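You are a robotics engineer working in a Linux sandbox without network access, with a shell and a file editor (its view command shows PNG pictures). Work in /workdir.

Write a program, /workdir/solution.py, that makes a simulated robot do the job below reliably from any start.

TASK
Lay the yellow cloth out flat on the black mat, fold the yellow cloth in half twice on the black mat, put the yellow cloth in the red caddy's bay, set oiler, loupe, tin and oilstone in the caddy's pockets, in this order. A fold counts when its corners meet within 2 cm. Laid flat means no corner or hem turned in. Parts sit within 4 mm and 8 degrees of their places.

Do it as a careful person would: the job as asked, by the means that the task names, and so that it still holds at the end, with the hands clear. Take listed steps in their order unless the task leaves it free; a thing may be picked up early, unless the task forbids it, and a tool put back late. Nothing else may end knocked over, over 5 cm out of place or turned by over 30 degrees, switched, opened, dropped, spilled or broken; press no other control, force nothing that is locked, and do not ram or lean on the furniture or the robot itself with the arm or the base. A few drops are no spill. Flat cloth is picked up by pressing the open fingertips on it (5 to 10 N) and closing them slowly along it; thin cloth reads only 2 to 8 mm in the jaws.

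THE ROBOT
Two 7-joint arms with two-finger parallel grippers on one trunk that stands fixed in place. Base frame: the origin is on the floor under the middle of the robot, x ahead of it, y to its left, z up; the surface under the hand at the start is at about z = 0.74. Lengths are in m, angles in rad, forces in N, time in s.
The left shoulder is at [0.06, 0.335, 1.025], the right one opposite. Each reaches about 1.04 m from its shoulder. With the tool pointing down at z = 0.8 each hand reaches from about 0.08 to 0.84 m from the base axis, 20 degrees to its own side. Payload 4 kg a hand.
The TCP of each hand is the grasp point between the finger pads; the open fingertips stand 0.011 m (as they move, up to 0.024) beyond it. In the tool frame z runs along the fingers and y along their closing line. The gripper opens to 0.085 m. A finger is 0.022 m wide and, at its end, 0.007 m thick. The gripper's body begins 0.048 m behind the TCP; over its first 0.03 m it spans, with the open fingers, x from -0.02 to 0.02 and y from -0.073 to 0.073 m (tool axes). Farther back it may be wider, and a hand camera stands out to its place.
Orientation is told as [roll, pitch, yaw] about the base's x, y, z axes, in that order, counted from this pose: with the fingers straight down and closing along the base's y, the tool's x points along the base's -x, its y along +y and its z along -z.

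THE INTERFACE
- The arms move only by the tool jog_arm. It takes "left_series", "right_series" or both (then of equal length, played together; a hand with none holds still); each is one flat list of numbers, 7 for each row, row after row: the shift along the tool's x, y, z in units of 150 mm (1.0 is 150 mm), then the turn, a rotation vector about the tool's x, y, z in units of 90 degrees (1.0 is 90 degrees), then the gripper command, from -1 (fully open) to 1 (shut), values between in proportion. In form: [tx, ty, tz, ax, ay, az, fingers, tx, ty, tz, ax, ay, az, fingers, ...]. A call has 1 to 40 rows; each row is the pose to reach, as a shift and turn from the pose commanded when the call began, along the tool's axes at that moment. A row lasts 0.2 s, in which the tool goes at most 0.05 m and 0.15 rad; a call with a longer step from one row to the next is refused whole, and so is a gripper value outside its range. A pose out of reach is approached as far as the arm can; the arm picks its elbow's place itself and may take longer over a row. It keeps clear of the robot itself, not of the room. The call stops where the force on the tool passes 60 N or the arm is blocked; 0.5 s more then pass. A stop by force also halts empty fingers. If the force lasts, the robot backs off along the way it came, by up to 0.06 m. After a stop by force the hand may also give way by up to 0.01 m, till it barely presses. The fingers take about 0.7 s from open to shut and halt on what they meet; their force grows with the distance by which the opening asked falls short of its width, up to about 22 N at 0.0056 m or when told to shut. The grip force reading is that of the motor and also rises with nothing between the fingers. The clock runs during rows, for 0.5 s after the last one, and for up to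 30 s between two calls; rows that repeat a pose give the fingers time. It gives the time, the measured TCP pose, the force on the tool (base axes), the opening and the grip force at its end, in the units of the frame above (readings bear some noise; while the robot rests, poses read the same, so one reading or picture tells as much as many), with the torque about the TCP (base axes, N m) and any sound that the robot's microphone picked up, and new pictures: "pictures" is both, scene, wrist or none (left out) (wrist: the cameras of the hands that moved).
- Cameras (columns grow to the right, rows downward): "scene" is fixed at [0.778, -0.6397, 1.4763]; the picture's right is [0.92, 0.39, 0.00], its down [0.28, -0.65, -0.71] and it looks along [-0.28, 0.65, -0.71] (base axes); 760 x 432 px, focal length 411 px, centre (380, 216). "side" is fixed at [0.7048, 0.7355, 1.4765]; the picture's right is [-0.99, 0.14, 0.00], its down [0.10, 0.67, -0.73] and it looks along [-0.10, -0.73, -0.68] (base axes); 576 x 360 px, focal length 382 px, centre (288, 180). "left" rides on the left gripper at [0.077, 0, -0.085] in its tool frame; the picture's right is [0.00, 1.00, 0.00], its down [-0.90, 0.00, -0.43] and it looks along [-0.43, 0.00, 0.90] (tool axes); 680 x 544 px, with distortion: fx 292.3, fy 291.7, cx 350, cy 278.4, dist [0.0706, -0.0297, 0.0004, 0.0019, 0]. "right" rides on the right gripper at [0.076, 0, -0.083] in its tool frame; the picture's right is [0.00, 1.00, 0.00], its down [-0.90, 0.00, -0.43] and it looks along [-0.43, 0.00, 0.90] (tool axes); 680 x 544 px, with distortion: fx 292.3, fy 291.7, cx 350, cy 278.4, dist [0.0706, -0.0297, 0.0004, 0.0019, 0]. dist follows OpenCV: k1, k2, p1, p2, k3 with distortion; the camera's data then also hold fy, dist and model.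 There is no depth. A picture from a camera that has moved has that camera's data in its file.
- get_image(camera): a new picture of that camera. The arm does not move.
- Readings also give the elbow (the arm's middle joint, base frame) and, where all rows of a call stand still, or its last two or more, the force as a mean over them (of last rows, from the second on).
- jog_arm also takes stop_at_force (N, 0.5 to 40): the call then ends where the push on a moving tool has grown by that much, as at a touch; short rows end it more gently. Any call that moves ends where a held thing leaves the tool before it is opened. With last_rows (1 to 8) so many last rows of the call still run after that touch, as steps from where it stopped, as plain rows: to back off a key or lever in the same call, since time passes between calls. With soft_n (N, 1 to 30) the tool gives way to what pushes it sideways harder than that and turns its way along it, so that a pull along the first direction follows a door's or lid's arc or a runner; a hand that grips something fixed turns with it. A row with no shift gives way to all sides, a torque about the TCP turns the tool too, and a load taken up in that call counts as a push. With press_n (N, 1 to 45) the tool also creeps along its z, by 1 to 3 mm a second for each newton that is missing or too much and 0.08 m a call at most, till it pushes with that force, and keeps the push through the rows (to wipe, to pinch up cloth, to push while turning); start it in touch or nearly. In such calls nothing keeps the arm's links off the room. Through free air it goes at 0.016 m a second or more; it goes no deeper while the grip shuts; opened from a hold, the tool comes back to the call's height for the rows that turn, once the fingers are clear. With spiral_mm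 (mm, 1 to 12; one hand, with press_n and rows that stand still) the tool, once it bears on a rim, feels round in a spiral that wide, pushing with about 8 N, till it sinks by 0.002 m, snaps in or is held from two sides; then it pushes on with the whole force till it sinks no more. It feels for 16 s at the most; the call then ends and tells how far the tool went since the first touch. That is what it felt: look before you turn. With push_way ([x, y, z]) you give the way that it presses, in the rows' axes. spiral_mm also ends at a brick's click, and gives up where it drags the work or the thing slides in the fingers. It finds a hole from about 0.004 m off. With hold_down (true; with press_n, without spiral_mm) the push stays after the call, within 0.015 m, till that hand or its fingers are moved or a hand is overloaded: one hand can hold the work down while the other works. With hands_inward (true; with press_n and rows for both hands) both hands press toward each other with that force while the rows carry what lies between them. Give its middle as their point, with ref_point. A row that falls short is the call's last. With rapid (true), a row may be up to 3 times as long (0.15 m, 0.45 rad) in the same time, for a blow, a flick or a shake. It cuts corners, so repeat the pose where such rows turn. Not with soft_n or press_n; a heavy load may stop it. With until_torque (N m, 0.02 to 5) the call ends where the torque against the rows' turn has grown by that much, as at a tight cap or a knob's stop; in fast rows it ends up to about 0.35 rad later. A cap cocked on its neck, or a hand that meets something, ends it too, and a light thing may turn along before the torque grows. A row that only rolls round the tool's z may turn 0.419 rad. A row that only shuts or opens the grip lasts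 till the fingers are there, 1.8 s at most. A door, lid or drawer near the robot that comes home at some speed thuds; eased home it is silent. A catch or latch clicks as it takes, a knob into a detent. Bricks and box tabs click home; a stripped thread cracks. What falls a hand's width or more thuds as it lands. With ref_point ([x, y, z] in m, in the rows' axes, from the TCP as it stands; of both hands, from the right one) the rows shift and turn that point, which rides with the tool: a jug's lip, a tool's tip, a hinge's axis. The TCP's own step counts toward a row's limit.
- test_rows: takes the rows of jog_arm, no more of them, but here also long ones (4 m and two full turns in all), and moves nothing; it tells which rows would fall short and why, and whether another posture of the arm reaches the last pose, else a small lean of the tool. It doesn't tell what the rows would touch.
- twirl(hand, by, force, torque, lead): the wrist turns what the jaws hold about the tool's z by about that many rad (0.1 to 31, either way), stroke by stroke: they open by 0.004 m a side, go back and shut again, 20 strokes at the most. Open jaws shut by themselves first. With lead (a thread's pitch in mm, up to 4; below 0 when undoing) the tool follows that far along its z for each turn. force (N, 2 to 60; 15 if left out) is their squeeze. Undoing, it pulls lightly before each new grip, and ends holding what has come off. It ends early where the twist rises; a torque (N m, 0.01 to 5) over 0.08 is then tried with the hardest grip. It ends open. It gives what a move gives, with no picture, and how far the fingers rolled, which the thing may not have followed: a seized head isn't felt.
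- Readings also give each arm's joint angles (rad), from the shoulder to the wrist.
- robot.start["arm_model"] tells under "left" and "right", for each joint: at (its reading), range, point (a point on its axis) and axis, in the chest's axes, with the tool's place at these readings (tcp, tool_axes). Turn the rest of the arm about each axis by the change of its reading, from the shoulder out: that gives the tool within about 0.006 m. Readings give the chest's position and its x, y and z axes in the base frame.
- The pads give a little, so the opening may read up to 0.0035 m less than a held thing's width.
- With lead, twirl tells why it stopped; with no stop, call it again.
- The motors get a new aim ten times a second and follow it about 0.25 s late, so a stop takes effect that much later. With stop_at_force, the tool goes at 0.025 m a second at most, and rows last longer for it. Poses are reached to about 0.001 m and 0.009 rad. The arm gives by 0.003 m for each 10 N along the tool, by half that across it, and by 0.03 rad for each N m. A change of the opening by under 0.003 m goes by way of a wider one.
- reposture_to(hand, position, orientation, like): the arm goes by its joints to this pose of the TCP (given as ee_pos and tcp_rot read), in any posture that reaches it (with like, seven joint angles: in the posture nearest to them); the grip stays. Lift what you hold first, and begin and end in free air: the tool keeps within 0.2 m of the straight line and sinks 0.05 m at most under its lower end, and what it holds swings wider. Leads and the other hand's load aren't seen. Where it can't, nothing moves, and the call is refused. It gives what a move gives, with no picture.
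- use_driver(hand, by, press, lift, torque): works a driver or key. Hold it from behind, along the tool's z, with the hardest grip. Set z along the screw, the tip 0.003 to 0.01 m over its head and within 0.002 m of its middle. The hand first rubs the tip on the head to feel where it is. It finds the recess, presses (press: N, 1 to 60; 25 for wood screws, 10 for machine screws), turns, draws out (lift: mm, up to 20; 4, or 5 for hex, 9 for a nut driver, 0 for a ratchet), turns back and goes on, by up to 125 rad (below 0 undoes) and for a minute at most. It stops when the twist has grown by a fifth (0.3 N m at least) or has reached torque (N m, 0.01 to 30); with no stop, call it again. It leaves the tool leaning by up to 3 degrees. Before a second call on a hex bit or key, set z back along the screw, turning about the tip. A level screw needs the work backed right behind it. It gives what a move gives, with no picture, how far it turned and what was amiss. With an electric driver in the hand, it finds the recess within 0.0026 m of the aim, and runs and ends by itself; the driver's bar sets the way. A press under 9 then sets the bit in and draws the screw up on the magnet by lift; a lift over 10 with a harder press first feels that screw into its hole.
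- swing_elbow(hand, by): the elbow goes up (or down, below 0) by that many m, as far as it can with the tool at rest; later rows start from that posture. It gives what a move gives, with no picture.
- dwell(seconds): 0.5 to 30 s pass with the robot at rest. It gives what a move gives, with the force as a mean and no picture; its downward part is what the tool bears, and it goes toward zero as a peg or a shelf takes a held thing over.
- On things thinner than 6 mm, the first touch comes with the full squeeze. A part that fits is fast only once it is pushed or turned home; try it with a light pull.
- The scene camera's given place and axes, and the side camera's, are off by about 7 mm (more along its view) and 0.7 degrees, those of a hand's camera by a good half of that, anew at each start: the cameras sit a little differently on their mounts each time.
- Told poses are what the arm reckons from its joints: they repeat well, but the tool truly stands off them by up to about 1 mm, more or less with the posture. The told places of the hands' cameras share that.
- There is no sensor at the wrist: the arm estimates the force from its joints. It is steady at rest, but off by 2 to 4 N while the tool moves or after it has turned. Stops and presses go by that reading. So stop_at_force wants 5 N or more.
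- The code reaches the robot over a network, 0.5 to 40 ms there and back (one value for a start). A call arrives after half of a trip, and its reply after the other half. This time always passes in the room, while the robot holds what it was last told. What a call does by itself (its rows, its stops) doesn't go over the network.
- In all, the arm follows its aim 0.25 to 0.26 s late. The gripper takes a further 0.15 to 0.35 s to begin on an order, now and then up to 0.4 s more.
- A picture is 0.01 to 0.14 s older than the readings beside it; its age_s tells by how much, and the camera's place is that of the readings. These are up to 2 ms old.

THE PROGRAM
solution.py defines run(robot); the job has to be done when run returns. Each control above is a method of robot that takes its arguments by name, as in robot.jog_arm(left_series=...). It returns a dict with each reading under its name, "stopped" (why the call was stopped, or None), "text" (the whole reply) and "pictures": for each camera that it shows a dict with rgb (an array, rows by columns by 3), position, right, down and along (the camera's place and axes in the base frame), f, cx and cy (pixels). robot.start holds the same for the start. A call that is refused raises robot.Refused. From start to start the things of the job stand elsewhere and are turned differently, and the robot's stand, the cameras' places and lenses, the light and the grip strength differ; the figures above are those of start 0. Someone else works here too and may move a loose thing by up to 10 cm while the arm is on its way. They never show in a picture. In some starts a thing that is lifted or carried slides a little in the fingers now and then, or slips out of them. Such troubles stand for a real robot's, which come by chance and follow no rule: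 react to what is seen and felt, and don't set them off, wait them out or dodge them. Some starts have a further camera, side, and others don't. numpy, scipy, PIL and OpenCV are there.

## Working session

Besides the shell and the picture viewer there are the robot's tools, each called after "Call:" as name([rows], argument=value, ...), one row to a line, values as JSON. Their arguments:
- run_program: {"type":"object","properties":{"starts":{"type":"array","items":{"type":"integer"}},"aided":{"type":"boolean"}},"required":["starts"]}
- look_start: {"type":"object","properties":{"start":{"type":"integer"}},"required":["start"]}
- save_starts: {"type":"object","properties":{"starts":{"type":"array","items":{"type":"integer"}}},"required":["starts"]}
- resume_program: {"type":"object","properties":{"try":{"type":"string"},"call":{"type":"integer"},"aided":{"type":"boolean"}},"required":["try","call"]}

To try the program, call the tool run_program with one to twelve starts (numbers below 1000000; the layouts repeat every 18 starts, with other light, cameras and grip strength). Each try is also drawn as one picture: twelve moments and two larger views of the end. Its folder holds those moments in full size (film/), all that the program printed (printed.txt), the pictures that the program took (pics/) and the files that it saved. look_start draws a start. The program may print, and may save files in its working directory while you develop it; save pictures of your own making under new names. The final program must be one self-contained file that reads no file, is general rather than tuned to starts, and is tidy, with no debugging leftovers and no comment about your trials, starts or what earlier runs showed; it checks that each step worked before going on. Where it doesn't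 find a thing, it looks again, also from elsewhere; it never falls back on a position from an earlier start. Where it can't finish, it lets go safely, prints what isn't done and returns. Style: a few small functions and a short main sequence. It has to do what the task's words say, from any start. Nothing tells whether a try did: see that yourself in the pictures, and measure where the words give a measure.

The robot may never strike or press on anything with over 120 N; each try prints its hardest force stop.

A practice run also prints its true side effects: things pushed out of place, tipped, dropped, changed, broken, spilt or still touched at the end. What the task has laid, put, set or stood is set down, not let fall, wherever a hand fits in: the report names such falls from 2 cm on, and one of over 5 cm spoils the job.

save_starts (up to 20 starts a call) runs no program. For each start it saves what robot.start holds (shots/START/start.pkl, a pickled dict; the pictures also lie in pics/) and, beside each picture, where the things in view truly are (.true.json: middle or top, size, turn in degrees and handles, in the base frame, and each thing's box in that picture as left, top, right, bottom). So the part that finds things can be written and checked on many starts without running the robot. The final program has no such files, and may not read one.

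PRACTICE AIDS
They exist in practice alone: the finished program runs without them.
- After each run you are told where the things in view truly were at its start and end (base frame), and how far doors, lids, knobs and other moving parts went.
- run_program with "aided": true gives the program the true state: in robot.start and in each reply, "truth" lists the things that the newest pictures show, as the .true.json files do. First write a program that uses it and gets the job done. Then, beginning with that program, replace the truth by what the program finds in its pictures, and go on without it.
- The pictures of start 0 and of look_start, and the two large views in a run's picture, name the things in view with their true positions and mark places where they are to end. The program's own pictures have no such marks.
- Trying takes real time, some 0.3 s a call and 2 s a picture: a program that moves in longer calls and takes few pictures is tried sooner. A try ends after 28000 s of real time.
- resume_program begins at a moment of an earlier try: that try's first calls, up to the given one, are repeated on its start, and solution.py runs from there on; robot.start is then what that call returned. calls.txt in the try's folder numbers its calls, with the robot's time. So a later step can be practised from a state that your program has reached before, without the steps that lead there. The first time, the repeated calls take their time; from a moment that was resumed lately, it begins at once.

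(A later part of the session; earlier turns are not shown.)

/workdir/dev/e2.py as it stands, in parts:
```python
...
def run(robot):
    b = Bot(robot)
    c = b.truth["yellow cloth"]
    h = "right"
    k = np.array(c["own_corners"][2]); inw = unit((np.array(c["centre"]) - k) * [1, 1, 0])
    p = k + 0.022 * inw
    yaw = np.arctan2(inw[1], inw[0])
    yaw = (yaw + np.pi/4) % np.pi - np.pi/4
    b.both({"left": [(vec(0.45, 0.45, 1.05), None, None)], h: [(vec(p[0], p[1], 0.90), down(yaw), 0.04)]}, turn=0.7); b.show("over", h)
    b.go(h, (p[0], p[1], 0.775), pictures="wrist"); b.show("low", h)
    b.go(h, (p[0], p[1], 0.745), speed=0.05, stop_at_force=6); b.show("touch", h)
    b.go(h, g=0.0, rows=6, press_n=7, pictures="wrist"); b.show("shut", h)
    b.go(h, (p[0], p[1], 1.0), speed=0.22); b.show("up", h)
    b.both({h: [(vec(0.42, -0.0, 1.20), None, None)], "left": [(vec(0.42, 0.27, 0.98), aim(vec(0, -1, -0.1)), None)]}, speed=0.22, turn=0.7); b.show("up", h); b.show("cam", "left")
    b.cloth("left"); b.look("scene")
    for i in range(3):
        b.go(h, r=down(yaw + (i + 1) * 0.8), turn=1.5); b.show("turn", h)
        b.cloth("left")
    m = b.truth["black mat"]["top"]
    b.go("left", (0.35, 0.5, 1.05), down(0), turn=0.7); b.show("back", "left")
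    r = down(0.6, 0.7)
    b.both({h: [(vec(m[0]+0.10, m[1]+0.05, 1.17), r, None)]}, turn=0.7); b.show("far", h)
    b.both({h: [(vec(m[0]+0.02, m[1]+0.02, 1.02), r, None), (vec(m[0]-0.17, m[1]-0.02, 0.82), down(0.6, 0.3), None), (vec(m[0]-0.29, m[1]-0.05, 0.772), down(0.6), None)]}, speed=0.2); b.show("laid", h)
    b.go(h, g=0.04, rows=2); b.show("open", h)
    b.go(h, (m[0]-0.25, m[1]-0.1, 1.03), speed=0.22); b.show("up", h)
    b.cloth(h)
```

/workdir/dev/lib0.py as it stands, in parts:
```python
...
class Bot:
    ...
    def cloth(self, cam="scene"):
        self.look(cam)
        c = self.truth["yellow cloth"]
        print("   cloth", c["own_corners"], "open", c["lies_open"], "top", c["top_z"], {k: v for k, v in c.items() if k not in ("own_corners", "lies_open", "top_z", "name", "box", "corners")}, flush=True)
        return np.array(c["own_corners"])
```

Call:
run_program(starts=[0,7,13], aided=true)

```text
start 0: the program ran to its end; ended at 32 s after 20 calls; force stops 0; side effects: none; picture: runs/003_start0/film.png
truly, at the start (base frame, m): yellow cloth middle [0.372, -0.053, 0.759], its own corners [[0.306, -0.125, 0.741], [0.327, -0.022, 0.741], [0.391, 0.084, 0.741], [0.299, -0.117, 0.743]], 28% lying open; black mat top [0.72, 0.195, 0.743], turned -90.0 degrees; red caddy's bay top [0.782, -0.16, 0.744], turned -90.0 degrees; black loupe middle [0.501, -0.154, 0.76], turned -86.0 degrees; small oiler middle [0.541, -0.287, 0.799], turned -167.0 degrees; marking blue tin middle [0.41, -0.278, 0.756], turned -1.0 degrees; orange oilstone middle [0.432, -0.073, 0.752], turned -144.0 degrees; blue lead middle [0.612, -0.425, 0.746]; blue plug middle [0.732, -0.383, 0.751], turned -90.0 degrees; red caddy middle [0.75, -0.16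, 0.755], turned -90.0 degrees; blue plug middle [0.732, -0.467, 0.751], turned -90.0 degrees; yellow lead middle [0.612, -0.575, 0.746]; yellow plug middle [0.732, -0.533, 0.751], turned -90.0 degrees
truly, at the end (base frame, m): yellow cloth middle [0.579, 0.177, 0.753], its own corners [[0.57, 0.089, 0.744], [0.672, 0.181, 0.761], [0.421, 0.125, 0.771], [0.598, 0.218, 0.79]], 29% lying open; black mat top [0.72, 0.195, 0.743], turned -90.0 degrees; red caddy's bay top [0.782, -0.16, 0.744], turned -90.0 degrees; black loupe middle [0.501, -0.154, 0.76], turned -86.0 degrees; small oiler middle [0.541, -0.287, 0.799], turned -167.0 degrees; marking blue tin middle [0.41, -0.278, 0.756], turned -1.0 degrees; orange oilstone middle [0.432, -0.073, 0.752], turned -144.0 degrees
 r=[-0.002, -0.001, 1.43] F=[0.8, -0.2, 2.3] gap=0.0401 gf=0.1 stop=stopped in row 3 (right hand): the force on the tool changed by as much as was asked; the commanded pose now lies on the row's line, as far along as the tool got
[13.4 real 35] shut right p=[0.388, 0.0636, 0.766] r=[0.0, -0.002, 1.433] F=[-0.1, -1.6, 7.7] gap=0.0065 gf=9.1 stop=None
[15.2 real 42] up right p=[0.3878, 0.0609, 0.9969] r=[0.001, 0.0, 1.433] F=[-0.2, 0.3, -1.3] gap=0.0024 gf=21.8 stop=None
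[17.9 real 51] up right p=[0.4054, 0.0255, 1.1149] r=[-0.005, -0.007, 1.433] F=[-0.2, 1.5, -1.2] gap=0.0024 gf=21.6 stop=None
[17.9 real 51] cam left p=[0.4304, 0.3334, 1.005] r=[-0.956, 1.098, 0.167] F=[3.0, -1.1, 0.4] gap=0.0852 gf=0.0 stop=None
   cloth [[0.378, -0.02, 0.741], [0.438, 0.005, 0.828], [0.407, 0.039, 1.103], [0.438, 0.056, 0.847]] open 0.11 top 1.103 {'centre': [0.402, 0.016, 0.901]}
[18.7 real 56] turn right p=[0.4048, 0.0255, 1.1145] r=[-0.005, -0.007, 1.433] F=[-0.4, 0.4, -1.6] gap=0.0024 gf=21.4 stop=None
   cloth [[0.383, -0.021, 0.741], [0.432, -0.001, 0.828], [0.407, 0.039, 1.103], [0.438, 0.052, 0.847]] open 0.1 top 1.103 {'centre': [0.402, 0.016, 0.9]}
[19.5 real 59] turn right p=[0.4034, 0.0252, 1.1143] r=[-0.005, -0.007, 1.442] F=[0.0, 0.4, -0.8] gap=0.0024 gf=22.2 stop=None
   cloth [[0.383, -0.021, 0.741], [0.43, 0.004, 0.827], [0.406, 0.039, 1.103], [0.431, 0.055, 0.846]] open 0.1 top 1.103 {'centre': [0.399, 0.016, 0.9]}
[20.3 real 62] turn right p=[0.4035, 0.025, 1.1132] r=[-0.005, -0.007, 1.442] F=[-0.1, 0.1, -0.1] gap=0.0024 gf=22.1 stop=None
   cloth [[0.383, -0.021, 0.741], [0.436, 0.005, 0.827], [0.406, 0.039, 1.102], [0.436, 0.056, 0.846]] open 0.11 top 1.102 {'centre': [0.401, 0.016, 0.899]}
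[23.0 real 70] back left p=[0.3506, 0.5, 1.0499] r=[0.001, 0.002, -0.009] F=[1.8, -0.5, 0.3] gap=0.0852 gf=0.0 stop=None
[24.0 real 73] far right p=[0.4363, 0.0432, 1.1165] r=[-0.033, -0.07, 1.379] F=[-1.6, -0.7, -1.8] gap=0.0024 gf=21.6 stop=None
[28.7 real 91] laid right p=[0.4293, 0.1456, 0.7749] r=[0.002, -0.003, 0.597] F=[1.8, 0.9, 2.3] gap=0.0024 gf=21.9 stop=None
[30.2 real 96] open right p=[0.4296, 0.1455, 0.7721] r=[0.002, -0.002, 0.597] F=[-0.2, 0.3, -1.3] gap=0.0403 gf=0.0 stop=None
[32.2 real 98] up right p=[0.4708, 0.0949, 1.0308] r=[0.003, 0.0, 0.597] F=[-0.8, -0.1, -2.2] gap=0.0403 gf=0.1 stop=None
   cloth [[0.57, 0.089, 0.744], [0.672, 0.181, 0.761], [0.421, 0.125, 0.771], [0.598, 0.218, 0.79]] open 0.29 top 0.791 {'centre': [0.579, 0.177, 0.753]}

start 7: the program ran to its end; ended at 27 s after 20 calls; force stops 0; side effects: none; picture: runs/003_start7/film.png
truly, at the start (base frame, m): yellow cloth middle [0.344, -0.173, 0.757], its own corners [[0.271, -0.233, 0.741], [0.3, -0.135, 0.741], [0.358, -0.042, 0.741], [0.314, -0.217, 0.742]], 26% lying open; black mat top [0.67, 0.145, 0.743], turned -90.0 degrees; red caddy's bay top [0.732, -0.21, 0.744], turned -90.0 degrees; black loupe middle [0.477, -0.125, 0.76], turned -107.0 degrees; small oiler middle [0.412, -0.244, 0.799], turned 134.0 degrees; marking blue tin middle [0.389, 0.031, 0.756], turned 131.0 degrees; orange oilstone middle [0.525, -0.311, 0.752], turned 108.0 degrees; blue lead middle [0.562, -0.475, 0.746]; red caddy middle [0.7, -0.21, 0.755], turned -90.0 degrees; blue plug middle [0.682, -0.433, 0.751], turned -90.0 degrees; blue plug middle [0.682, -0.517, 0.751], turned -90.0 degrees; yellow plug middle [0.682, -0.583, 0.751], turned -90.0 degrees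; yellow lead middle [0.562, -0.625, 0.746]; yellow plug middle [0.682, -0.667, 0.751], turned -90.0 degrees
truly, at the end (base frame, m): yellow cloth middle [0.521, 0.124, 0.753], its own corners [[0.556, 0.02, 0.744], [0.597, 0.18, 0.756], [0.363, 0.09, 0.775], [0.562, 0.219, 0.771]], 34% lying open; black mat top [0.67, 0.145, 0.743], turned -90.0 degrees; red caddy's bay top [0.732, -0.21, 0.744], turned -90.0 degrees; black loupe middle [0.477, -0.125, 0.76], turned -107.0 degrees; small oiler middle [0.412, -0.244, 0.799], turned 134.0 degrees; marking blue tin middle [0.389, 0.031, 0.756], turned 131.0 degrees; orange oilstone middle [0.525, -0.311, 0.752], turned 108.0 degrees
, 0.764] r=[0.0, 0.0, 1.466] F=[-0.1, 0.1, 2.3] gap=0.0404 gf=0.1 stop=stopped in row 3 (right hand): the force on the tool changed by as much as was asked; the commanded pose now lies on the row's line, as far along as the tool got
[8.5 real 18] shut right p=[0.3559, -0.0629, 0.7658] r=[-0.003, -0.003, 1.466] F=[-2.8, -0.7, 8.1] gap=0.0023 gf=37.9 stop=None
[10.2 real 26] up right p=[0.3565, -0.0635, 0.9966] r=[-0.002, 0.0, 1.464] F=[-0.9, -1.0, -1.8] gap=0.0023 gf=38.0 stop=None
[12.9 real 36] up right p=[0.396, -0.0236, 1.1232] r=[0.0, 0.0, 1.464] F=[0.8, -0.9, -0.7] gap=0.0023 gf=37.8 stop=None
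[12.9 real 36] cam left p=[0.4307, 0.3335, 1.0054] r=[-0.951, 1.103, 0.169] F=[0.0, 2.9, -1.4] gap=0.0852 gf=0.1 stop=None
   cloth [[0.42, -0.063, 0.741], [0.407, -0.032, 0.84], [0.399, -0.003, 1.098], [0.381, 0.002, 0.858]] open 0.1 top 1.11 {'centre': [0.391, -0.039, 0.916]}
[13.7 real 42] turn right p=[0.3952, -0.0233, 1.1229] r=[-0.002, 0.0, 1.464] F=[1.3, -1.5, -0.5] gap=0.0023 gf=38.1 stop=None
   cloth [[0.42, -0.063, 0.741], [0.406, -0.031, 0.839], [0.398, -0.002, 1.098], [0.38, 0.003, 0.858]] open 0.1 top 1.109 {'centre': [0.39, -0.039, 0.916]}
[14.4 real 45] turn right p=[0.3947, -0.0241, 1.122] r=[-0.006, -0.007, 1.473] F=[0.2, -0.6, 0.5] gap=0.0023 gf=37.5 stop=None
   cloth [[0.42, -0.063, 0.741], [0.406, -0.031, 0.838], [0.397, -0.003, 1.097], [0.378, 0.0, 0.856]] open 0.1 top 1.108 {'centre': [0.39, -0.039, 0.914]}
[15.2 real 49] turn right p=[0.3947, -0.0241, 1.122] r=[-0.006, -0.007, 1.473] F=[0.3, -0.7, 0.6] gap=0.0023 gf=37.6 stop=None
   cloth [[0.42, -0.063, 0.741], [0.406, -0.031, 0.838], [0.397, -0.003, 1.097], [0.379, 0.001, 0.856]] open 0.1 top 1.108 {'centre': [0.389, -0.039, 0.914]}
[17.9 real 61] back left p=[0.3489, 0.4995, 1.0487] r=[-0.002, -0.002, 0.004] F=[-0.8, -1.0, -2.1] gap=0.0852 gf=0.0 stop=None
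[19.2 real 66] far right p=[0.5126, 0.0445, 1.1362] r=[-0.075, -0.227, 1.218] F=[-0.9, -4.0, -2.2] gap=0.0023 gf=37.8 stop=None
[23.3 real 84] laid right p=[0.3791, 0.0962, 0.7728] r=[0.0, 0.0, 0.599] F=[2.8, -2.1, -1.3] gap=0.002 gf=37.7 stop=None
[24.9 real 88] open right p=[0.3796, 0.0953, 0.773] r=[0.002, 0.002, 0.6] F=[2.5, -1.2, -2.3] gap=0.04 gf=0.1 stop=None
[26.9 real 93] up right p=[0.4194, 0.0454, 1.0299] r=[0.002, 0.0, 0.6] F=[0.2, -3.4, -1.6] gap=0.04 gf=0.1 stop=None
   cloth [[0.556, 0.02, 0.744], [0.597, 0.18, 0.756], [0.363, 0.09, 0.775], [0.562, 0.219, 0.771]] open 0.34 top 0.787 {'centre': [0.521, 0.124, 0.753]}

start 13: the program ran to its end; ended at 32 s after 20 calls; force stops 0; side effects: none; picture: runs/003_start13/film.png
truly, at the start (base frame, m): yellow cloth middle [0.314, -0.14, 0.76], its own corners [[0.217, -0.176, 0.741], [0.268, -0.093, 0.741], [0.365, -0.067, 0.741], [0.307, -0.218, 0.762]], 23% lying open; black mat top [0.67, 0.145, 0.743], turned -90.0 degrees; red caddy's bay top [0.732, -0.21, 0.744], turned -90.0 degrees; black loupe middle [0.513, -0.33, 0.76], turned -19.0 degrees; small oiler middle [0.484, -0.193, 0.799], turned 30.0 degrees; marking blue tin middle [0.355, -0.02, 0.756], turned -70.0 degrees; orange oilstone middle [0.417, -0.31, 0.752], turned -154.0 degrees; red caddy middle [0.7, -0.21, 0.755], turned -90.0 degrees; blue lead middle [0.562, -0.475, 0.746]; blue plug middle [0.682, -0.433, 0.751], turned -90.0 degrees; blue plug middle [0.682, -0.517, 0.751], turned -90.0 degrees; yellow plug middle [0.682, -0.583, 0.751], turned -90.0 degrees; yellow lead middle [0.562, -0.625, 0.746]
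truly, at the end (base frame, m): yellow cloth middle [0.462, 0.094, 0.75], its own corners [[0.603, 0.09, 0.744], [0.605, 0.074, 0.758], [0.457, 0.135, 0.743], [0.44, 0.117, 0.741]], 34% lying open; black mat top [0.67, 0.145, 0.743], turned -90.0 degrees; red caddy's bay top [0.732, -0.21, 0.744], turned -90.0 degrees; black loupe middle [0.513, -0.33, 0.76], turned -19.0 degrees; small oiler middle [0.484, -0.193, 0.799], turned 30.0 degrees; marking blue tin middle [0.355, -0.02, 0.756], turned -70.0 degrees; orange oilstone middle [0.417, -0.31, 0.752], turned -154.0 degrees
02, 0.96] F=[-1.2, -0.3, 2.5] gap=0.0408 gf=0.1 stop=stopped in row 2 (right hand): the force on the tool changed by as much as was asked; the commanded pose now lies on the row's line, as far along as the tool got
[9.1 real 26] shut right p=[0.3515, -0.0834, 0.7693] r=[0.0, -0.005, 0.967] F=[-2.4, 0.9, 7.4] gap=0.002 gf=29.8 stop=None
[10.8 real 33] up right p=[0.3532, -0.0862, 0.9975] r=[-0.004, -0.002, 0.963] F=[0.0, -1.3, -1.0] gap=0.002 gf=29.3 stop=None
[14.9 real 46] up right p=[0.4211, 0.0005, 1.1991] r=[-0.004, 0.0, 0.965] F=[-1.9, -0.8, 0.4] gap=0.002 gf=29.7 stop=None
[14.9 real 46] cam left p=[0.4196, 0.2708, 0.9803] r=[-3.135, 1.223, -1.568] F=[4.7, -2.9, -2.3] gap=0.0853 gf=0.0 stop=None
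   cloth [[0.39, -0.053, 0.939], [0.424, -0.044, 0.935], [0.382, 0.036, 1.087], [0.372, -0.021, 1.088]] open 0.13 top 1.208 {'centre': [0.406, -0.021, 1.076]}
[15.8 real 52] turn right p=[0.4206, -0.0004, 1.1986] r=[-0.004, -0.002, 1.042] F=[-0.8, 0.4, 0.5] gap=0.002 gf=30.2 stop=None
   cloth [[0.399, -0.061, 0.939], [0.431, -0.045, 0.935], [0.379, 0.028, 1.084], [0.374, -0.029, 1.087]] open 0.12 top 1.207 {'centre': [0.409, -0.024, 1.076]}
[16.6 real 55] turn right p=[0.4195, -0.0003, 1.1976] r=[0.0, -0.01, 1.059] F=[-0.8, 1.2, 0.0] gap=0.002 gf=29.4 stop=None
   cloth [[0.398, -0.059, 0.937], [0.43, -0.044, 0.934], [0.376, 0.028, 1.084], [0.374, -0.029, 1.086]] open 0.12 top 1.206 {'centre': [0.408, -0.024, 1.074]}
[17.4 real 59] turn right p=[0.4197, -0.0006, 1.1964] r=[0.0, -0.01, 1.084] F=[-0.6, 1.5, -0.3] gap=0.002 gf=29.4 stop=None
   cloth [[0.399, -0.058, 0.936], [0.431, -0.043, 0.932], [0.376, 0.028, 1.083], [0.375, -0.029, 1.085]] open 0.12 top 1.204 {'centre': [0.408, -0.023, 1.073]}
[22.2 real 73] back left p=[0.3484, 0.4995, 1.05] r=[-0.002, 0.007, 0.005] F=[0.5, -3.3, 0.8] gap=0.0853 gf=0.0 stop=None
[24.2 real 80] far right p=[0.548, 0.0705, 1.1865] r=[-0.04, -0.267, 0.917] F=[-1.6, -0.3, -0.9] gap=0.002 gf=29.6 stop=None
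[28.1 real 95] laid right p=[0.3803, 0.0966, 0.772] r=[0.002, -0.005, 0.599] F=[0.5, -0.6, -1.1] gap=0.002 gf=30.1 stop=None
[29.9 real 101] open right p=[0.3802, 0.0966, 0.772] r=[0.002, -0.003, 0.601] F=[-0.1, -1.2, -1.4] gap=0.0401 gf=0.0 stop=None
[31.8 real 106] up right p=[0.4193, 0.0445, 1.0301] r=[0.002, -0.003, 0.599] F=[0.5, -1.6, -0.6] gap=0.0401 gf=0.0 stop=None
   cloth [[0.603, 0.09, 0.744], [0.605, 0.074, 0.758], [0.457, 0.135, 0.743], [0.44, 0.117, 0.741]] open 0.34 top 0.775 {'centre': [0.462, 0.094, 0.75]}
```

```bash
cd /workdir; cat > dev/mont.py <<'E'
import sys,cv2,numpy as np,glob
# mont.py out cols width files...
out,cols,w=sys.argv[1],int(sys.argv[2]),int(sys.argv[3])
ims=[]
for f in sys.argv[4:]:
    im=cv2.imread(f)
    if im is None: continue
    s=w/im.shape[1]
    im=cv2.resize(im,(w,int(im.shape[0]*s)),interpolation=cv2.INTER_AREA if s<1 else cv2.INTER_CUBIC)
    lab=f.replace('runs/','').replace('/pics','').replace('.png','').replace('.jpg','').replace('start','s')
    cv2.putText(im,lab,(4,14),0,0.45,(0,255,0),1)
    ims.append(im)
H=max(i.shape[0] for i in ims)
ims=[np.pad(i,((0,H-i.shape[0]),(0,0),(0,0))) for i in ims]
while len(ims)%cols: ims.append(ims[0]*0)
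cv2.imwrite(out,np.vstack([np.hstack(ims[i:i+cols]) for i in range(0,len(ims),cols)]))
E
ls runs/003_start0/pics/*.png; python3 dev/mont.py pics/m.png 4 480 $(for s in 0 7 13; do ls runs/003_start$s/pics/*.png | grep -v 000_ | grep -v scene | sed -n '1p;2p;3p;7p'; done)
```

```text
runs/003_start0/pics/000_left.png
runs/003_start0/pics/000_right.png
runs/003_start0/pics/000_scene.png
runs/003_start0/pics/000_side.png
runs/003_start0/pics/002_right.png
runs/003_start0/pics/005_right.png
runs/003_start0/pics/009_left.png
runs/003_start0/pics/010_scene.png
runs/003_start0/pics/012_left.png
runs/003_start0/pics/014_left.png
runs/003_start0/pics/016_left.png
runs/003_start0/pics/024_right.png
```

View /workdir/pics/m.png

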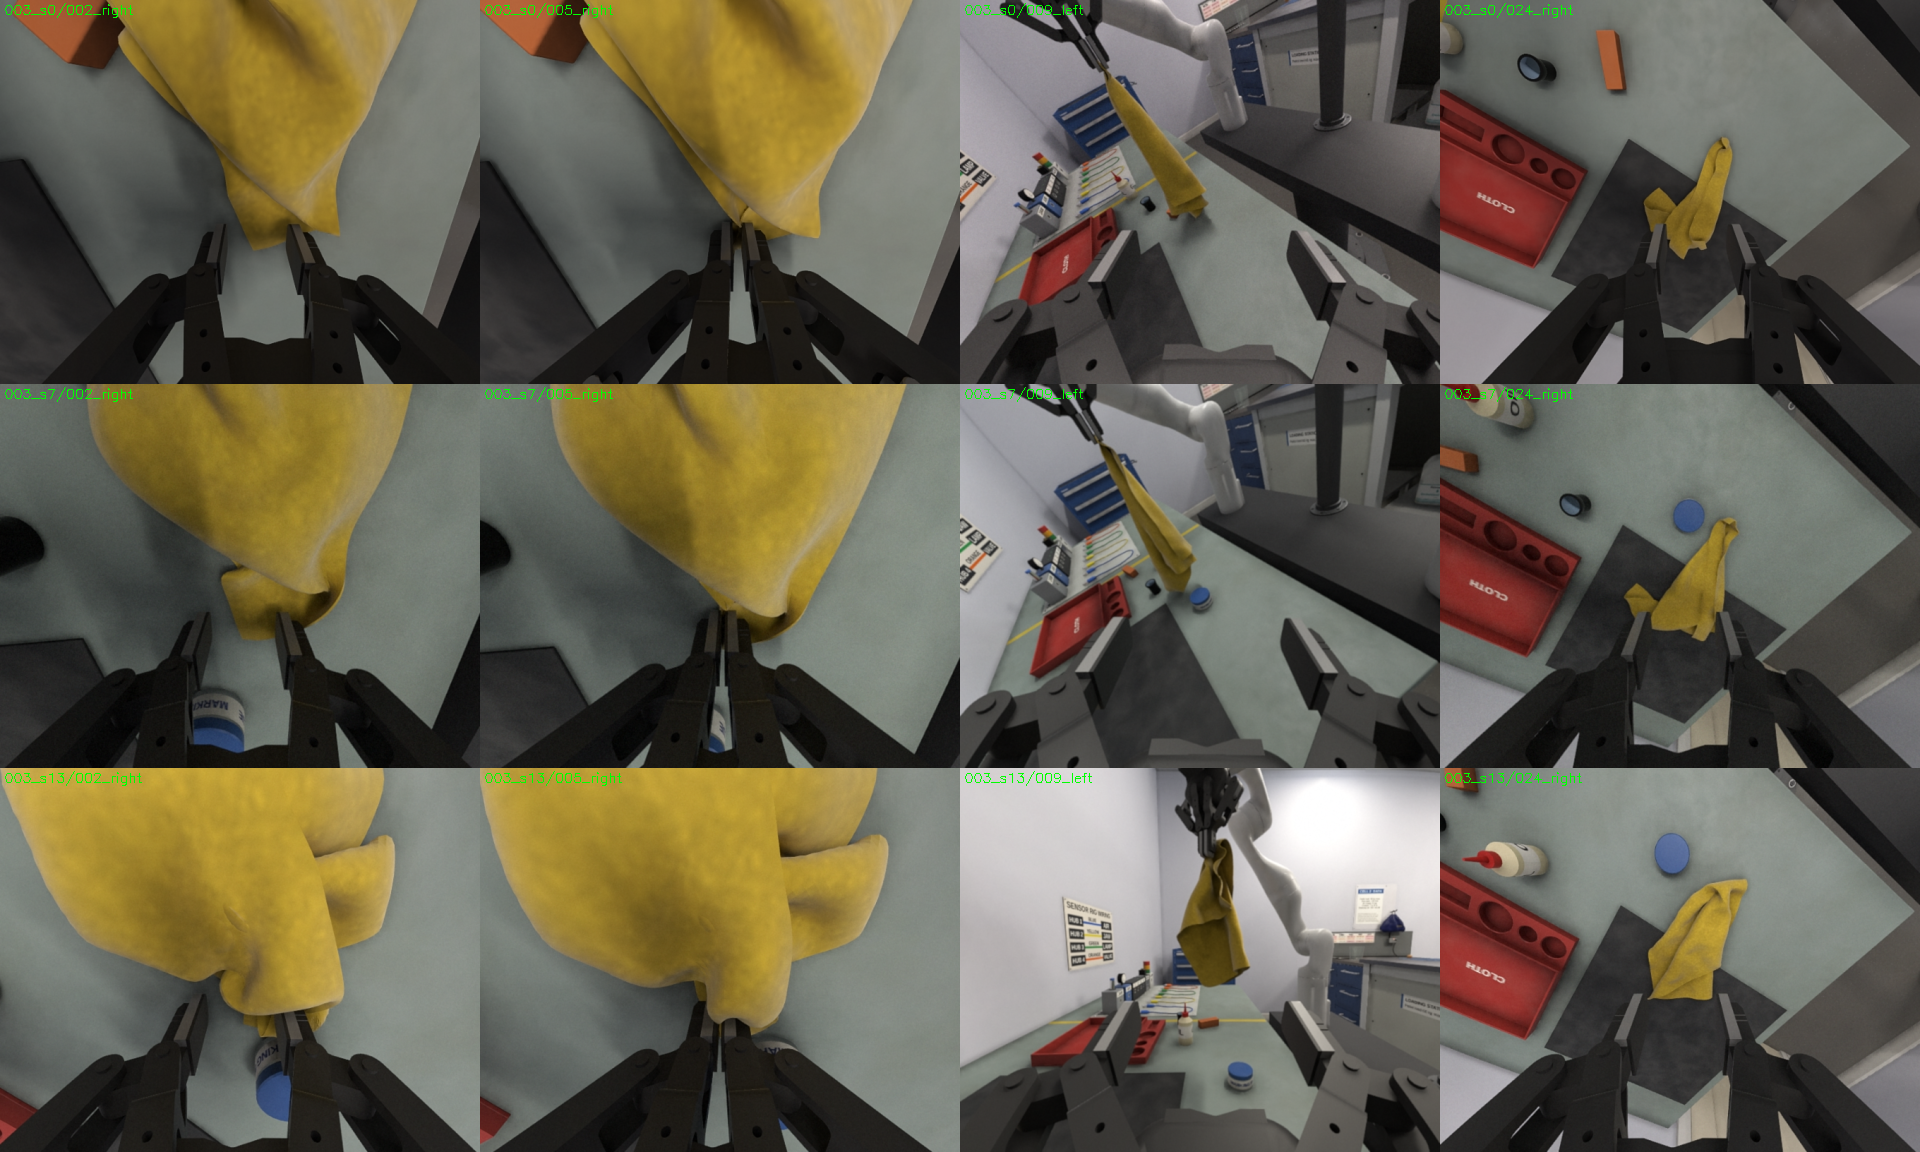

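```bash
cd /workdir; cat > dev/a_head.py <<'E'
"""Spread and fold the yellow cloth, lay it in the caddy, then fill the caddy's pockets."""
import cv2
import numpy as np
from scipy import ndimage
from scipy.optimize import least_squares
from scipy.spatial.transform import Rotation

HANDS = ("left", "right")
SHOULDER = {"left": np.array([0.06, 0.335, 1.025]), "right": np.array([0.06, -0.335, 1.025])}
ARM_REACH = 0.712       # shoulder to wrist, elbow still a little bent
HAND_LENGTH = 0.31      # wrist to TCP
FULL_GAP = 0.085
TABLE_Z = 0.74
MAT_Z = 0.743
MAT_SIDE = 0.396
CLOTH_SIDE = 0.29


class Failure(Exception):
    """A step of the job cannot be finished."""


# ---------------------------------------------------------------- geometry

def unit(v):
    return np.asarray(v, float) / max(np.linalg.norm(v), 1e-9)


def direction(angle):
    return np.array([np.cos(angle), np.sin(angle)])


def bearing(v):
    return float(np.arctan2(v[1], v[0]))


def wrap(angle, period=2 * np.pi):
    return (angle + period / 2) % period - period / 2


def leftward(v):
    return np.array([-v[1], v[0]])


def from_frame(frame, points):
    """Base coordinates of points given in a flat frame (x, y, angle)."""
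    ahead = direction(frame[2])
    return np.asarray(points, float) @ np.array([ahead, leftward(ahead)]) + frame[:2]


def to_frame(frame, points):
    ahead = direction(frame[2])
    return (np.asarray(points, float) - frame[:2]) @ np.array([ahead, leftward(ahead)]).T


def at_height(points, z):
    points = np.asarray(points, float)
    return np.concatenate([points, np.broadcast_to(z, points.shape[:-1])[..., None]], -1)

E
cat > dev/b_motion.py <<'E'

# ---------------------------------------------------------------- motion
# A pose is [x, y, z, heading, lean x, lean y, gap]. The heading is the side on which the
# hand's camera stands; the lean is how far, and which way, the fingers point off the vertical.

def pose(xy, z, heading, gap, lean=(0.0, 0.0)):
    return np.array([xy[0], xy[1], z, heading, lean[0], lean[1], gap])


def changed(p, dz=0.0, shift=(0.0, 0.0), gap=None):
    return pose(p[:2] + shift, p[2] + dz, p[3], p[6] if gap is None else gap, p[4:6])


def tool_axes(p):
    turn = Rotation.from_rotvec([p[5], -p[4], 0]) * Rotation.from_euler("z", p[3])
    return turn.as_matrix() @ np.diag([1.0, -1.0, -1.0])


def outward(hand, xy):
    return bearing(np.asarray(xy[:2]) - SHOULDER[hand][:2])


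def wrist_of(p):
    return p[:3] - HAND_LENGTH * tool_axes(p)[:, 2]


def reachable(hand, p):
    arm = wrist_of(p) - SHOULDER[hand]
    return np.linalg.norm(arm) <= ARM_REACH and unit(arm) @ tool_axes(p)[:, 2] > -0.55


def leaned(hand, p, way=None):
    """The pose with just enough added lean, outward or along `way`, to be within reach."""
    way = direction(outward(hand, p)) if way is None else way
    p = p.copy()
    while not reachable(hand, p) and np.linalg.norm(p[4:6]) < 1.5:
        p[4:6] += 0.02 * way
    return p


class Rig:
    """The robot, moved by poses in the base frame."""

    def __init__(self, robot):
        self.robot = robot
        self.state = robot.start
        self.heading = {"left": -np.pi, "right": np.pi}
        self.grip = {hand: FULL_GAP for hand in HANDS}
        self.mount = {hand: np.zeros(6) for hand in HANDS}

    def gap(self, hand):
        return self.state[hand + "_finger_gap"]

    def pose(self, hand):
        """The measured pose, with the gap that was last asked for."""
        turn = Rotation.from_euler("xyz", self.state[hand + "_tcp_rot"])
        fingers = turn.apply([0, 0, -1])
        lean = unit(fingers[:2]) * np.arccos(np.clip(-fingers[2], -1, 1))
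        side = (Rotation.from_rotvec([-lean[1], lean[0], 0]) * turn).apply([-1, 0, 0])
        heading = self.heading[hand] + wrap(bearing(side) - self.heading[hand])
        place = self.state[hand + "_ee_pos"]
        return pose(place, place[2], heading, self.grip[hand], lean)

    def play(self, rows, **options):
        """Run one pose a row for each hand given; tells whether it ran without a stop."""
        for first in range(0, len(next(iter(rows.values()))), 40):
            series = {}
            for hand, poses in rows.items():
                start = self.pose(hand)
                axes = tool_axes(start)
                numbers = []
                for p in poses[first:first + 40]:
                    numbers += list(axes.T @ (p[:3] - start[:3]) / 0.15)
                    numbers += list(Rotation.from_matrix(axes.T @ tool_axes(p)).as_rotvec() / (np.pi / 2))
                    numbers.append(np.clip(1 - 2 * p[6] / FULL_GAP, -1, 1))
                    self.heading[hand], self.grip[hand] = p[3], p[6]
                series[hand + "_series"] = [float(n) for n in numbers]
            self.state = self.robot.jog_arm(**series, **options)
            dbg_call(self, rows, first, options)  #DBG
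            if self.state["stopped"]:
                return False
        return True

    def move(self, paths, speed=0.24, hold=0, **options):
        """Lead the hands through their waypoints, in step with each other."""
        last = {hand: self.pose(hand) for hand in paths}
        rows = {hand: [] for hand in paths}
        for goals in zip(*paths.values()):
            steps = [goal - last[hand] for hand, goal in zip(paths, goals)]
            count = max(max(np.linalg.norm(s[:3]) / (0.2 * speed), np.linalg.norm(s[3:6]) / 0.125) for s in steps)
            for hand, goal in zip(paths, goals):
                rows[hand] += list(np.linspace(last[hand], goal, int(count) + 2)[1:])
                last[hand] = goal
        return self.play({hand: rows[hand] + [last[hand]] * hold for hand in paths}, **options)

    def go(self, hand, *waypoints, **options):
        return self.move({hand: waypoints}, **options)

    def picture(self, camera):
        reply = self.robot.get_image(camera=camera)
        dbg_truth(reply)  #DBG
        return View(reply["pictures"][camera], self.mount.get(camera))

E
cat > dev/c_vision.py <<'E'

# ---------------------------------------------------------------- pictures

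class View:
    """A picture with its camera; `mount` corrects the camera's turn and place in its own axes."""

    def __init__(self, data, mount=None):
        mount = np.zeros(6) if mount is None else mount
        told = Rotation.from_matrix(np.array([data["right"], data["down"], data["along"]], float).T)
        self.data = data
        self.rgb = np.asarray(data["rgb"])
        self.axes = (told * Rotation.from_rotvec(mount[:3])).as_matrix()
        self.eye = np.asarray(data["position"], float) + told.apply(mount[3:])
        self.focal = np.array([data["f"], data.get("fy", data["f"])])
        self.centre = np.array([data["cx"], data["cy"]]) - 0.5
        self.dist = np.asarray(data.get("dist", np.zeros(5)), float)

    def pixels(self, points):
        local = (np.asarray(points) - self.eye) @ self.axes
        x, y = np.moveaxis(local[..., :2] / np.maximum(local[..., 2:], 1e-3), -1, 0)
        k1, k2, p1, p2, k3 = self.dist
        r2 = np.minimum(x * x + y * y, 2.6)
        gain = 1 + r2 * (k1 + r2 * (k2 + r2 * k3))
        bent = np.stack([x * gain + p2 * r2, y * gain + p1 * r2], -1)
        bent += np.stack([x, y], -1) * np.clip(2 * (p1 * y + p2 * x), -0.1, 0.1)[..., None]
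        return bent * self.focal + self.centre

    def ground(self, pixels, z):
        """Where the rays through these pixels meet the level z."""
        bent = (np.asarray(pixels, float).reshape(-1, 1, 2) - self.centre) / self.focal
        rays = at_height(cv2.undistortPoints(bent, np.eye(3), self.dist)[:, 0], 1.0) @ self.axes.T
        return self.eye[:2] + rays[:, :2] * ((z - self.eye[2]) / rays[:, 2])[:, None]

    def sample(self, points, image=None):
        """The picture's values at a two-dimensional array of points; zero outside the picture."""
        image = self.rgb if image is None else image
        where = np.clip(self.pixels(points), -9, 9999).astype(np.float32)
        return cv2.remap(image.astype(np.float32), where, None, cv2.INTER_LINEAR)


class Plan:
    """A square grid on a level plane, to see pictures as from straight above."""

    def __init__(self, middle, half, z, step):
        self.origin, self.step = np.asarray(middle[:2]) - half, step
        ticks = np.arange(int(2 * half / step) + 1) * step
        self.points = at_height(np.stack(np.meshgrid(ticks, ticks), -1) + self.origin, z)

    def outlines(self, mask):
        """The outlines of the mask's patches, largest first, counter-clockwise, in metres."""
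        found = cv2.findContours(mask.astype(np.uint8), cv2.RETR_LIST, cv2.CHAIN_APPROX_NONE)[0]
        found = sorted((c for c in found if cv2.contourArea(c, True) < -8), key=cv2.contourArea, reverse=True)
        return [c[::-1, 0] * self.step + self.origin for c in found]


def area(outline):
    return cv2.contourArea(np.float32(outline))


def box_of(outline):
    """The smallest rectangle round an outline: its frame and its two sides."""
    middle, sides, angle = cv2.minAreaRect(np.float32(outline))
    return np.array([*middle, np.radians(angle)]), np.array(sides)


def hue_mask(rgb, low, high, saturation, value=25):
    hue, sat, val = np.moveaxis(cv2.cvtColor(np.float32(rgb), cv2.COLOR_RGB2HSV), -1, 0)
    return ((hue - low) % 360 < high - low) & (sat > saturation) & (val > value)


def viewpoint(hand, target, distance, twist=0.0, slant=0.0):
    """A pose from which the hand's camera sees the target clear of the fingers."""
    way = outward(hand, target)
    for lean in np.arange(slant, 1.2, 0.03):
        p = pose(target, MAT_Z, way + twist, FULL_GAP, lean * direction(way))
        p[:3] -= tool_axes(p) @ [0.077 - 0.12 * distance, 0, distance - 0.085]
        if reachable(hand, p):
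            break
    return p


def rest_pose(hand):
    """A pose beside the work, out of the other arm's way."""
    return pose(SHOULDER[hand][:2] * [1, 1.15] + [0.34, 0], 1.05, 0.0, FULL_GAP)


def other(hand):
    return HANDS[hand == "left"]


# ---------------------------------------------------------------- the mat

def spot_mat(view):
    """The rough frame of the dark square in a picture, or None."""
    plan = Plan((0.6, 0.0), 1.0, MAT_Z, 0.005)
    light = cv2.GaussianBlur(view.sample(plan.points).max(-1), (0, 0), 0.8)
    best, best_fill = None, 0.8
    for level in range(30, 150, 8):
        dark = cv2.morphologyEx(np.uint8((light < level) & (light > 0)), cv2.MORPH_OPEN, np.ones((7, 7)))
        for outline in plan.outlines(dark)[:6]:
            frame, sides = box_of(outline)
            fill = area(outline) / sides.prod() - np.abs(sides - MAT_SIDE).max()
            if np.abs(sides - MAT_SIDE).max() < 0.03 and fill > best_fill:
                best, best_fill = np.array([*frame[:2], wrap(frame[2], np.pi / 2)]), fill
    return best


def mat_edge_pixels(view, mat, span):
    """For each side of the mat, the pixels where dark turns to light within `span` of it."""
    across = np.arange(-span, span, 0.0005)
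    along = np.linspace(-0.47, 0.47, 40) * MAT_SIDE
    light = cv2.GaussianBlur(np.float32(view.rgb[..., 1]), (0, 0), 0.7)
    sides = []
    for side in range(4):
        frame = mat + [0, 0, side * np.pi / 2]
        grid = at_height(from_frame(frame, np.stack(np.meshgrid(MAT_SIDE / 2 + across, along), -1)), MAT_Z)
        values = view.sample(grid, light)
        rise = ndimage.gaussian_filter1d(values, 2.5, axis=1, order=1, mode="nearest")
        pixels = view.pixels(grid[np.arange(len(along)), rise.argmax(1)])
        clear = (values.min(1) > 3) & (values[:, -1] > 1.4 * values[:, 0]) & (pixels[:, 1] < 305)
        sides.append(pixels[clear])
    return sides


def fit_mount(views, mat):
    """The camera's mount correction and the mat's frame that agree best with all views of the mat."""
    def misfit(x):
        errors = [x[:3] * 0.05, x[3:6] * 0.1]
        for view, sides in zip(views, edges):
            view = View(view.data, x[:6])
            for side, pixels in enumerate(sides):
                frame = x[6:] + [0, 0, side * np.pi / 2]
                z = TABLE_Z if to_frame(frame, view.eye[:2])[0] > MAT_SIDE / 2 else MAT_Z
                if len(pixels):
                    errors.append(to_frame(frame, view.ground(pixels, z))[:, 0] - MAT_SIDE / 2)
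        return np.concatenate(errors)

    x = np.concatenate([np.zeros(6), mat])
    for span in (0.035, 0.012, 0.007):
        edges = [mat_edge_pixels(View(view.data, x[:6]), x[6:], span) for view in views]
        fit = least_squares(misfit, x, loss="cauchy", f_scale=span / 10, x_scale=0.01)
        x = fit.x
    dbg("mount", np.round(x, 4), len(fit.fun), np.median(np.abs(fit.fun)))  #DBG
    if np.sum(np.abs(fit.fun) < 0.001) < 60 * len(views):
        raise Failure("the mat's edges could not be measured")
    return x[:6], x[6:]


def find_mat(rig):
    """Turn the cameras outward and look for the mat, from further places if need be."""
    views = [View(data) for data in rig.robot.start["pictures"].values()]
    rig.move({hand: [changed(rig.pose(hand), dz=0.03), rest_pose(hand)] for hand in HANDS})
    for hand, y in ((None, 0), ("scene", 0), ("left", 0.2), ("right", -0.2), ("left", 0.5), ("right", -0.5)):
        if hand in HANDS:
            rig.move({hand: [viewpoint(hand, (0.68, y), 0.6)], other(hand): [rest_pose(other(hand))]})
        for view in [rig.picture(hand)] if hand else views:
            mat = spot_mat(view)
            if mat is not None:
                return mat
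    raise Failure("the black mat was not found")


def calibrate(rig, mat):
    """Learn how each hand's camera sits from views of the mat; gives the mat's exact frame."""
    for hand in HANDS:
        views = []
        for distance, twist in ((0.5, -1.5), (0.48, 0.0), (0.5, 1.5)):
            rig.move({hand: [viewpoint(hand, mat[:2], distance, twist)], other(hand): [rest_pose(other(hand))]})
            views.append(rig.picture(hand))
        rig.mount[hand], mat = fit_mount(views, mat)
    return mat

E
cat > dev/dbg.py <<'E'

import time as _time, pickle as _pickle
_T0 = _time.time(); TRUTH = {}; _N = [0, 0]
def dbg(*a):
    with open("log.txt", "a") as f: print(*a, file=f)
def dbg_truth(reply):
    _N[0] += 1
    for t in reply.get("truth") or []: TRUTH[t["name"]] = t
def dbg_call(rig, rows, first, options):
    s = rig.state; dbg_truth(s)
    out = f"  #{_N[0]} t={s['time']:.1f} real={_time.time()-_T0:.0f} {options or ''}"
    for h, poses in rows.items():
        goal = poses[first:first + 40][-1]; p = rig.pose(h)
        miss = np.linalg.norm(goal[:3] - p[:3])
        out += f" | {h[0]} {np.round(p[:6], 3).tolist()} gap={s[h+'_finger_gap']} F={s[h+'_ft_force']}"
        if miss > 0.006 and not options: out += f" MISS {miss:.3f} q={s[h+'_joint angles']}"
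    extra = [l for l in s["text"].split("\n") if not l.startswith(("left", "right", "chest", "time"))]
    dbg(out, *extra)
def dbg_cloth(tag, view, mat, outline=None, marks=()):
    plan = Plan(mat[:2] - [0.03, 0], 0.27, MAT_Z, 0.00125)
    im = np.ascontiguousarray(view.sample(plan.points).astype(np.uint8)[..., ::-1])
    px = lambda p: tuple(int(round(v)) for v in (np.asarray(p[:2]) - plan.origin) / plan.step)
    c = TRUTH.get("yellow cloth")
    if c:
        for k, col in zip(c["own_corners"], ((0, 0, 255), (0, 255, 0), (255, 0, 255), (255, 255, 0))): cv2.circle(im, px(k), 4, col, 1)
        dbg("CLOTH", tag, c["own_corners"], c["lies_open"], c["top_z"], {k: v for k, v in c.items() if k not in ("own_corners", "lies_open", "top_z", "name", "box", "corners", "centre")})
    for m in marks: cv2.drawMarker(im, px(m), (255, 60, 0), cv2.MARKER_CROSS, 9, 1)
    im = np.ascontiguousarray(im.transpose(1, 0, 2)[::-1, ::-1])
    cv2.putText(im, f"{tag} #{_N[0]}" + (f" a={area(outline)/CLOTH_SIDE**2:.3f}" if outline is not None else ""), (4, im.shape[0] - 6), 0, 0.55, (255, 255, 255), 1)
    _N[1] += 1
    cv2.imwrite(f"d{_N[1]:02d}.jpg", im)
    _pickle.dump(dict(tag=tag, call=_N[0], outline=outline, mat=mat, truth=c, marks=marks), open(f"d{_N[1]:02d}.pkl", "wb"))

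E
cat > dev/t_mat.py <<'E'
import pickle,json,glob,time
exec(''.join(open(f'dev/{n}.py').read() for n in ('a_head','b_motion','c_vision')))
for s in range(20):
    d=pickle.load(open(f'shots/{s}/start.pkl','rb'))
    th={t['name']:t for f in glob.glob(f'shots/{s}/pics/*.true.json') for t in json.load(open(f))['things']}
    t=time.time()
    print(s,[(c,None if (m:=spot_mat(View(p))) is None else np.round(m-[*th['black mat']['top'][:2],0],3).tolist()) for c,p in d['pictures'].items()],round(time.time()-t,2))
E
python3 dev/t_mat.py
```

```text
0 [('scene', [0.007, 0.01, 0.0]), ('right', None), ('left', None), ('side', [-0.003, 0.013, 0.0])] 0.13
1 [('scene', [0.005, -0.005, 0.0]), ('right', None), ('left', None), ('side', None)] 0.12
2 [('scene', [-0.007, -0.03, 0.0]), ('right', None), ('left', None), ('side', [0.005, -0.002, 0.0])] 0.12
3 [('scene', [-0.008, -0.017, 0.0]), ('right', None), ('left', None), ('side', [0.01, -0.0, 0.0])] 0.13
4 [('scene', [0.0, -0.015, 0.0]), ('right', None), ('left', None), ('side', [0.007, 0.005, 0.0])] 0.12
5 [('scene', [0.015, 0.002, 0.0]), ('right', None), ('left', None), ('side', [0.005, -0.008, 0.0])] 0.13
6 [('scene', [0.005, 0.017, 0.0]), ('right', None), ('left', None), ('side', [0.005, -0.012, 0.0])] 0.12
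7 [('scene', [0.003, 0.02, 0.0]), ('right', None), ('left', None), ('side', [0.013, 0.003, 0.0])] 0.12
8 [('scene', [0.013, -0.003, 0.0]), ('right', None), ('left', None), ('side', [-0.0, -0.01, 0.0])] 0.12
9 [('scene', [0.01, -0.0, 0.0]), ('right', None), ('left', None), ('side', [-0.01, -0.0, 0.0])] 0.12
10 [('scene', [0.002, 0.015, 0.0]), ('right', None), ('left', None), ('side', [-0.003, -0.008, 0.0])] 0.12
11 [('scene', [0.015, 0.005, 0.0]), ('right', None), ('left', None), ('side', [-0.0, -0.003, 0.0])] 0.13
12 [('scene', [0.005, -0.003, 0.0]), ('right', None), ('left', None), ('side', [0.008, -0.01, 0.0])] 0.12
13 [('scene', None), ('right', None), ('left', None), ('side', None)] 0.13
14 [('scene', [0.0, 0.007, 0.0]), ('right', None), ('left', None), ('side', [0.005, 0.01, 0.0])] 0.14
15 [('scene', [0.005, 0.03, 0.0]), ('right', None), ('left', None), ('side', [-0.005, -0.005, 0.0])] 0.13
16 [('scene', [-0.015, -0.015, 0.0]), ('right', None), ('left', None), ('side', [0.005, 0.01, 0.0])] 0.15
17 [('scene', [-0.01, -0.0, 0.0]), ('right', None), ('left', None), ('side', None)] 0.13
18 [('scene', [-0.013, -0.003, 0.0]), ('right', None), ('left', None), ('side', [-0.01, -0.008, 0.0])] 0.13
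19 [('scene', [0.005, 0.005, 0.0]), ('right', None), ('left', None), ('side', None)] 0.13
```

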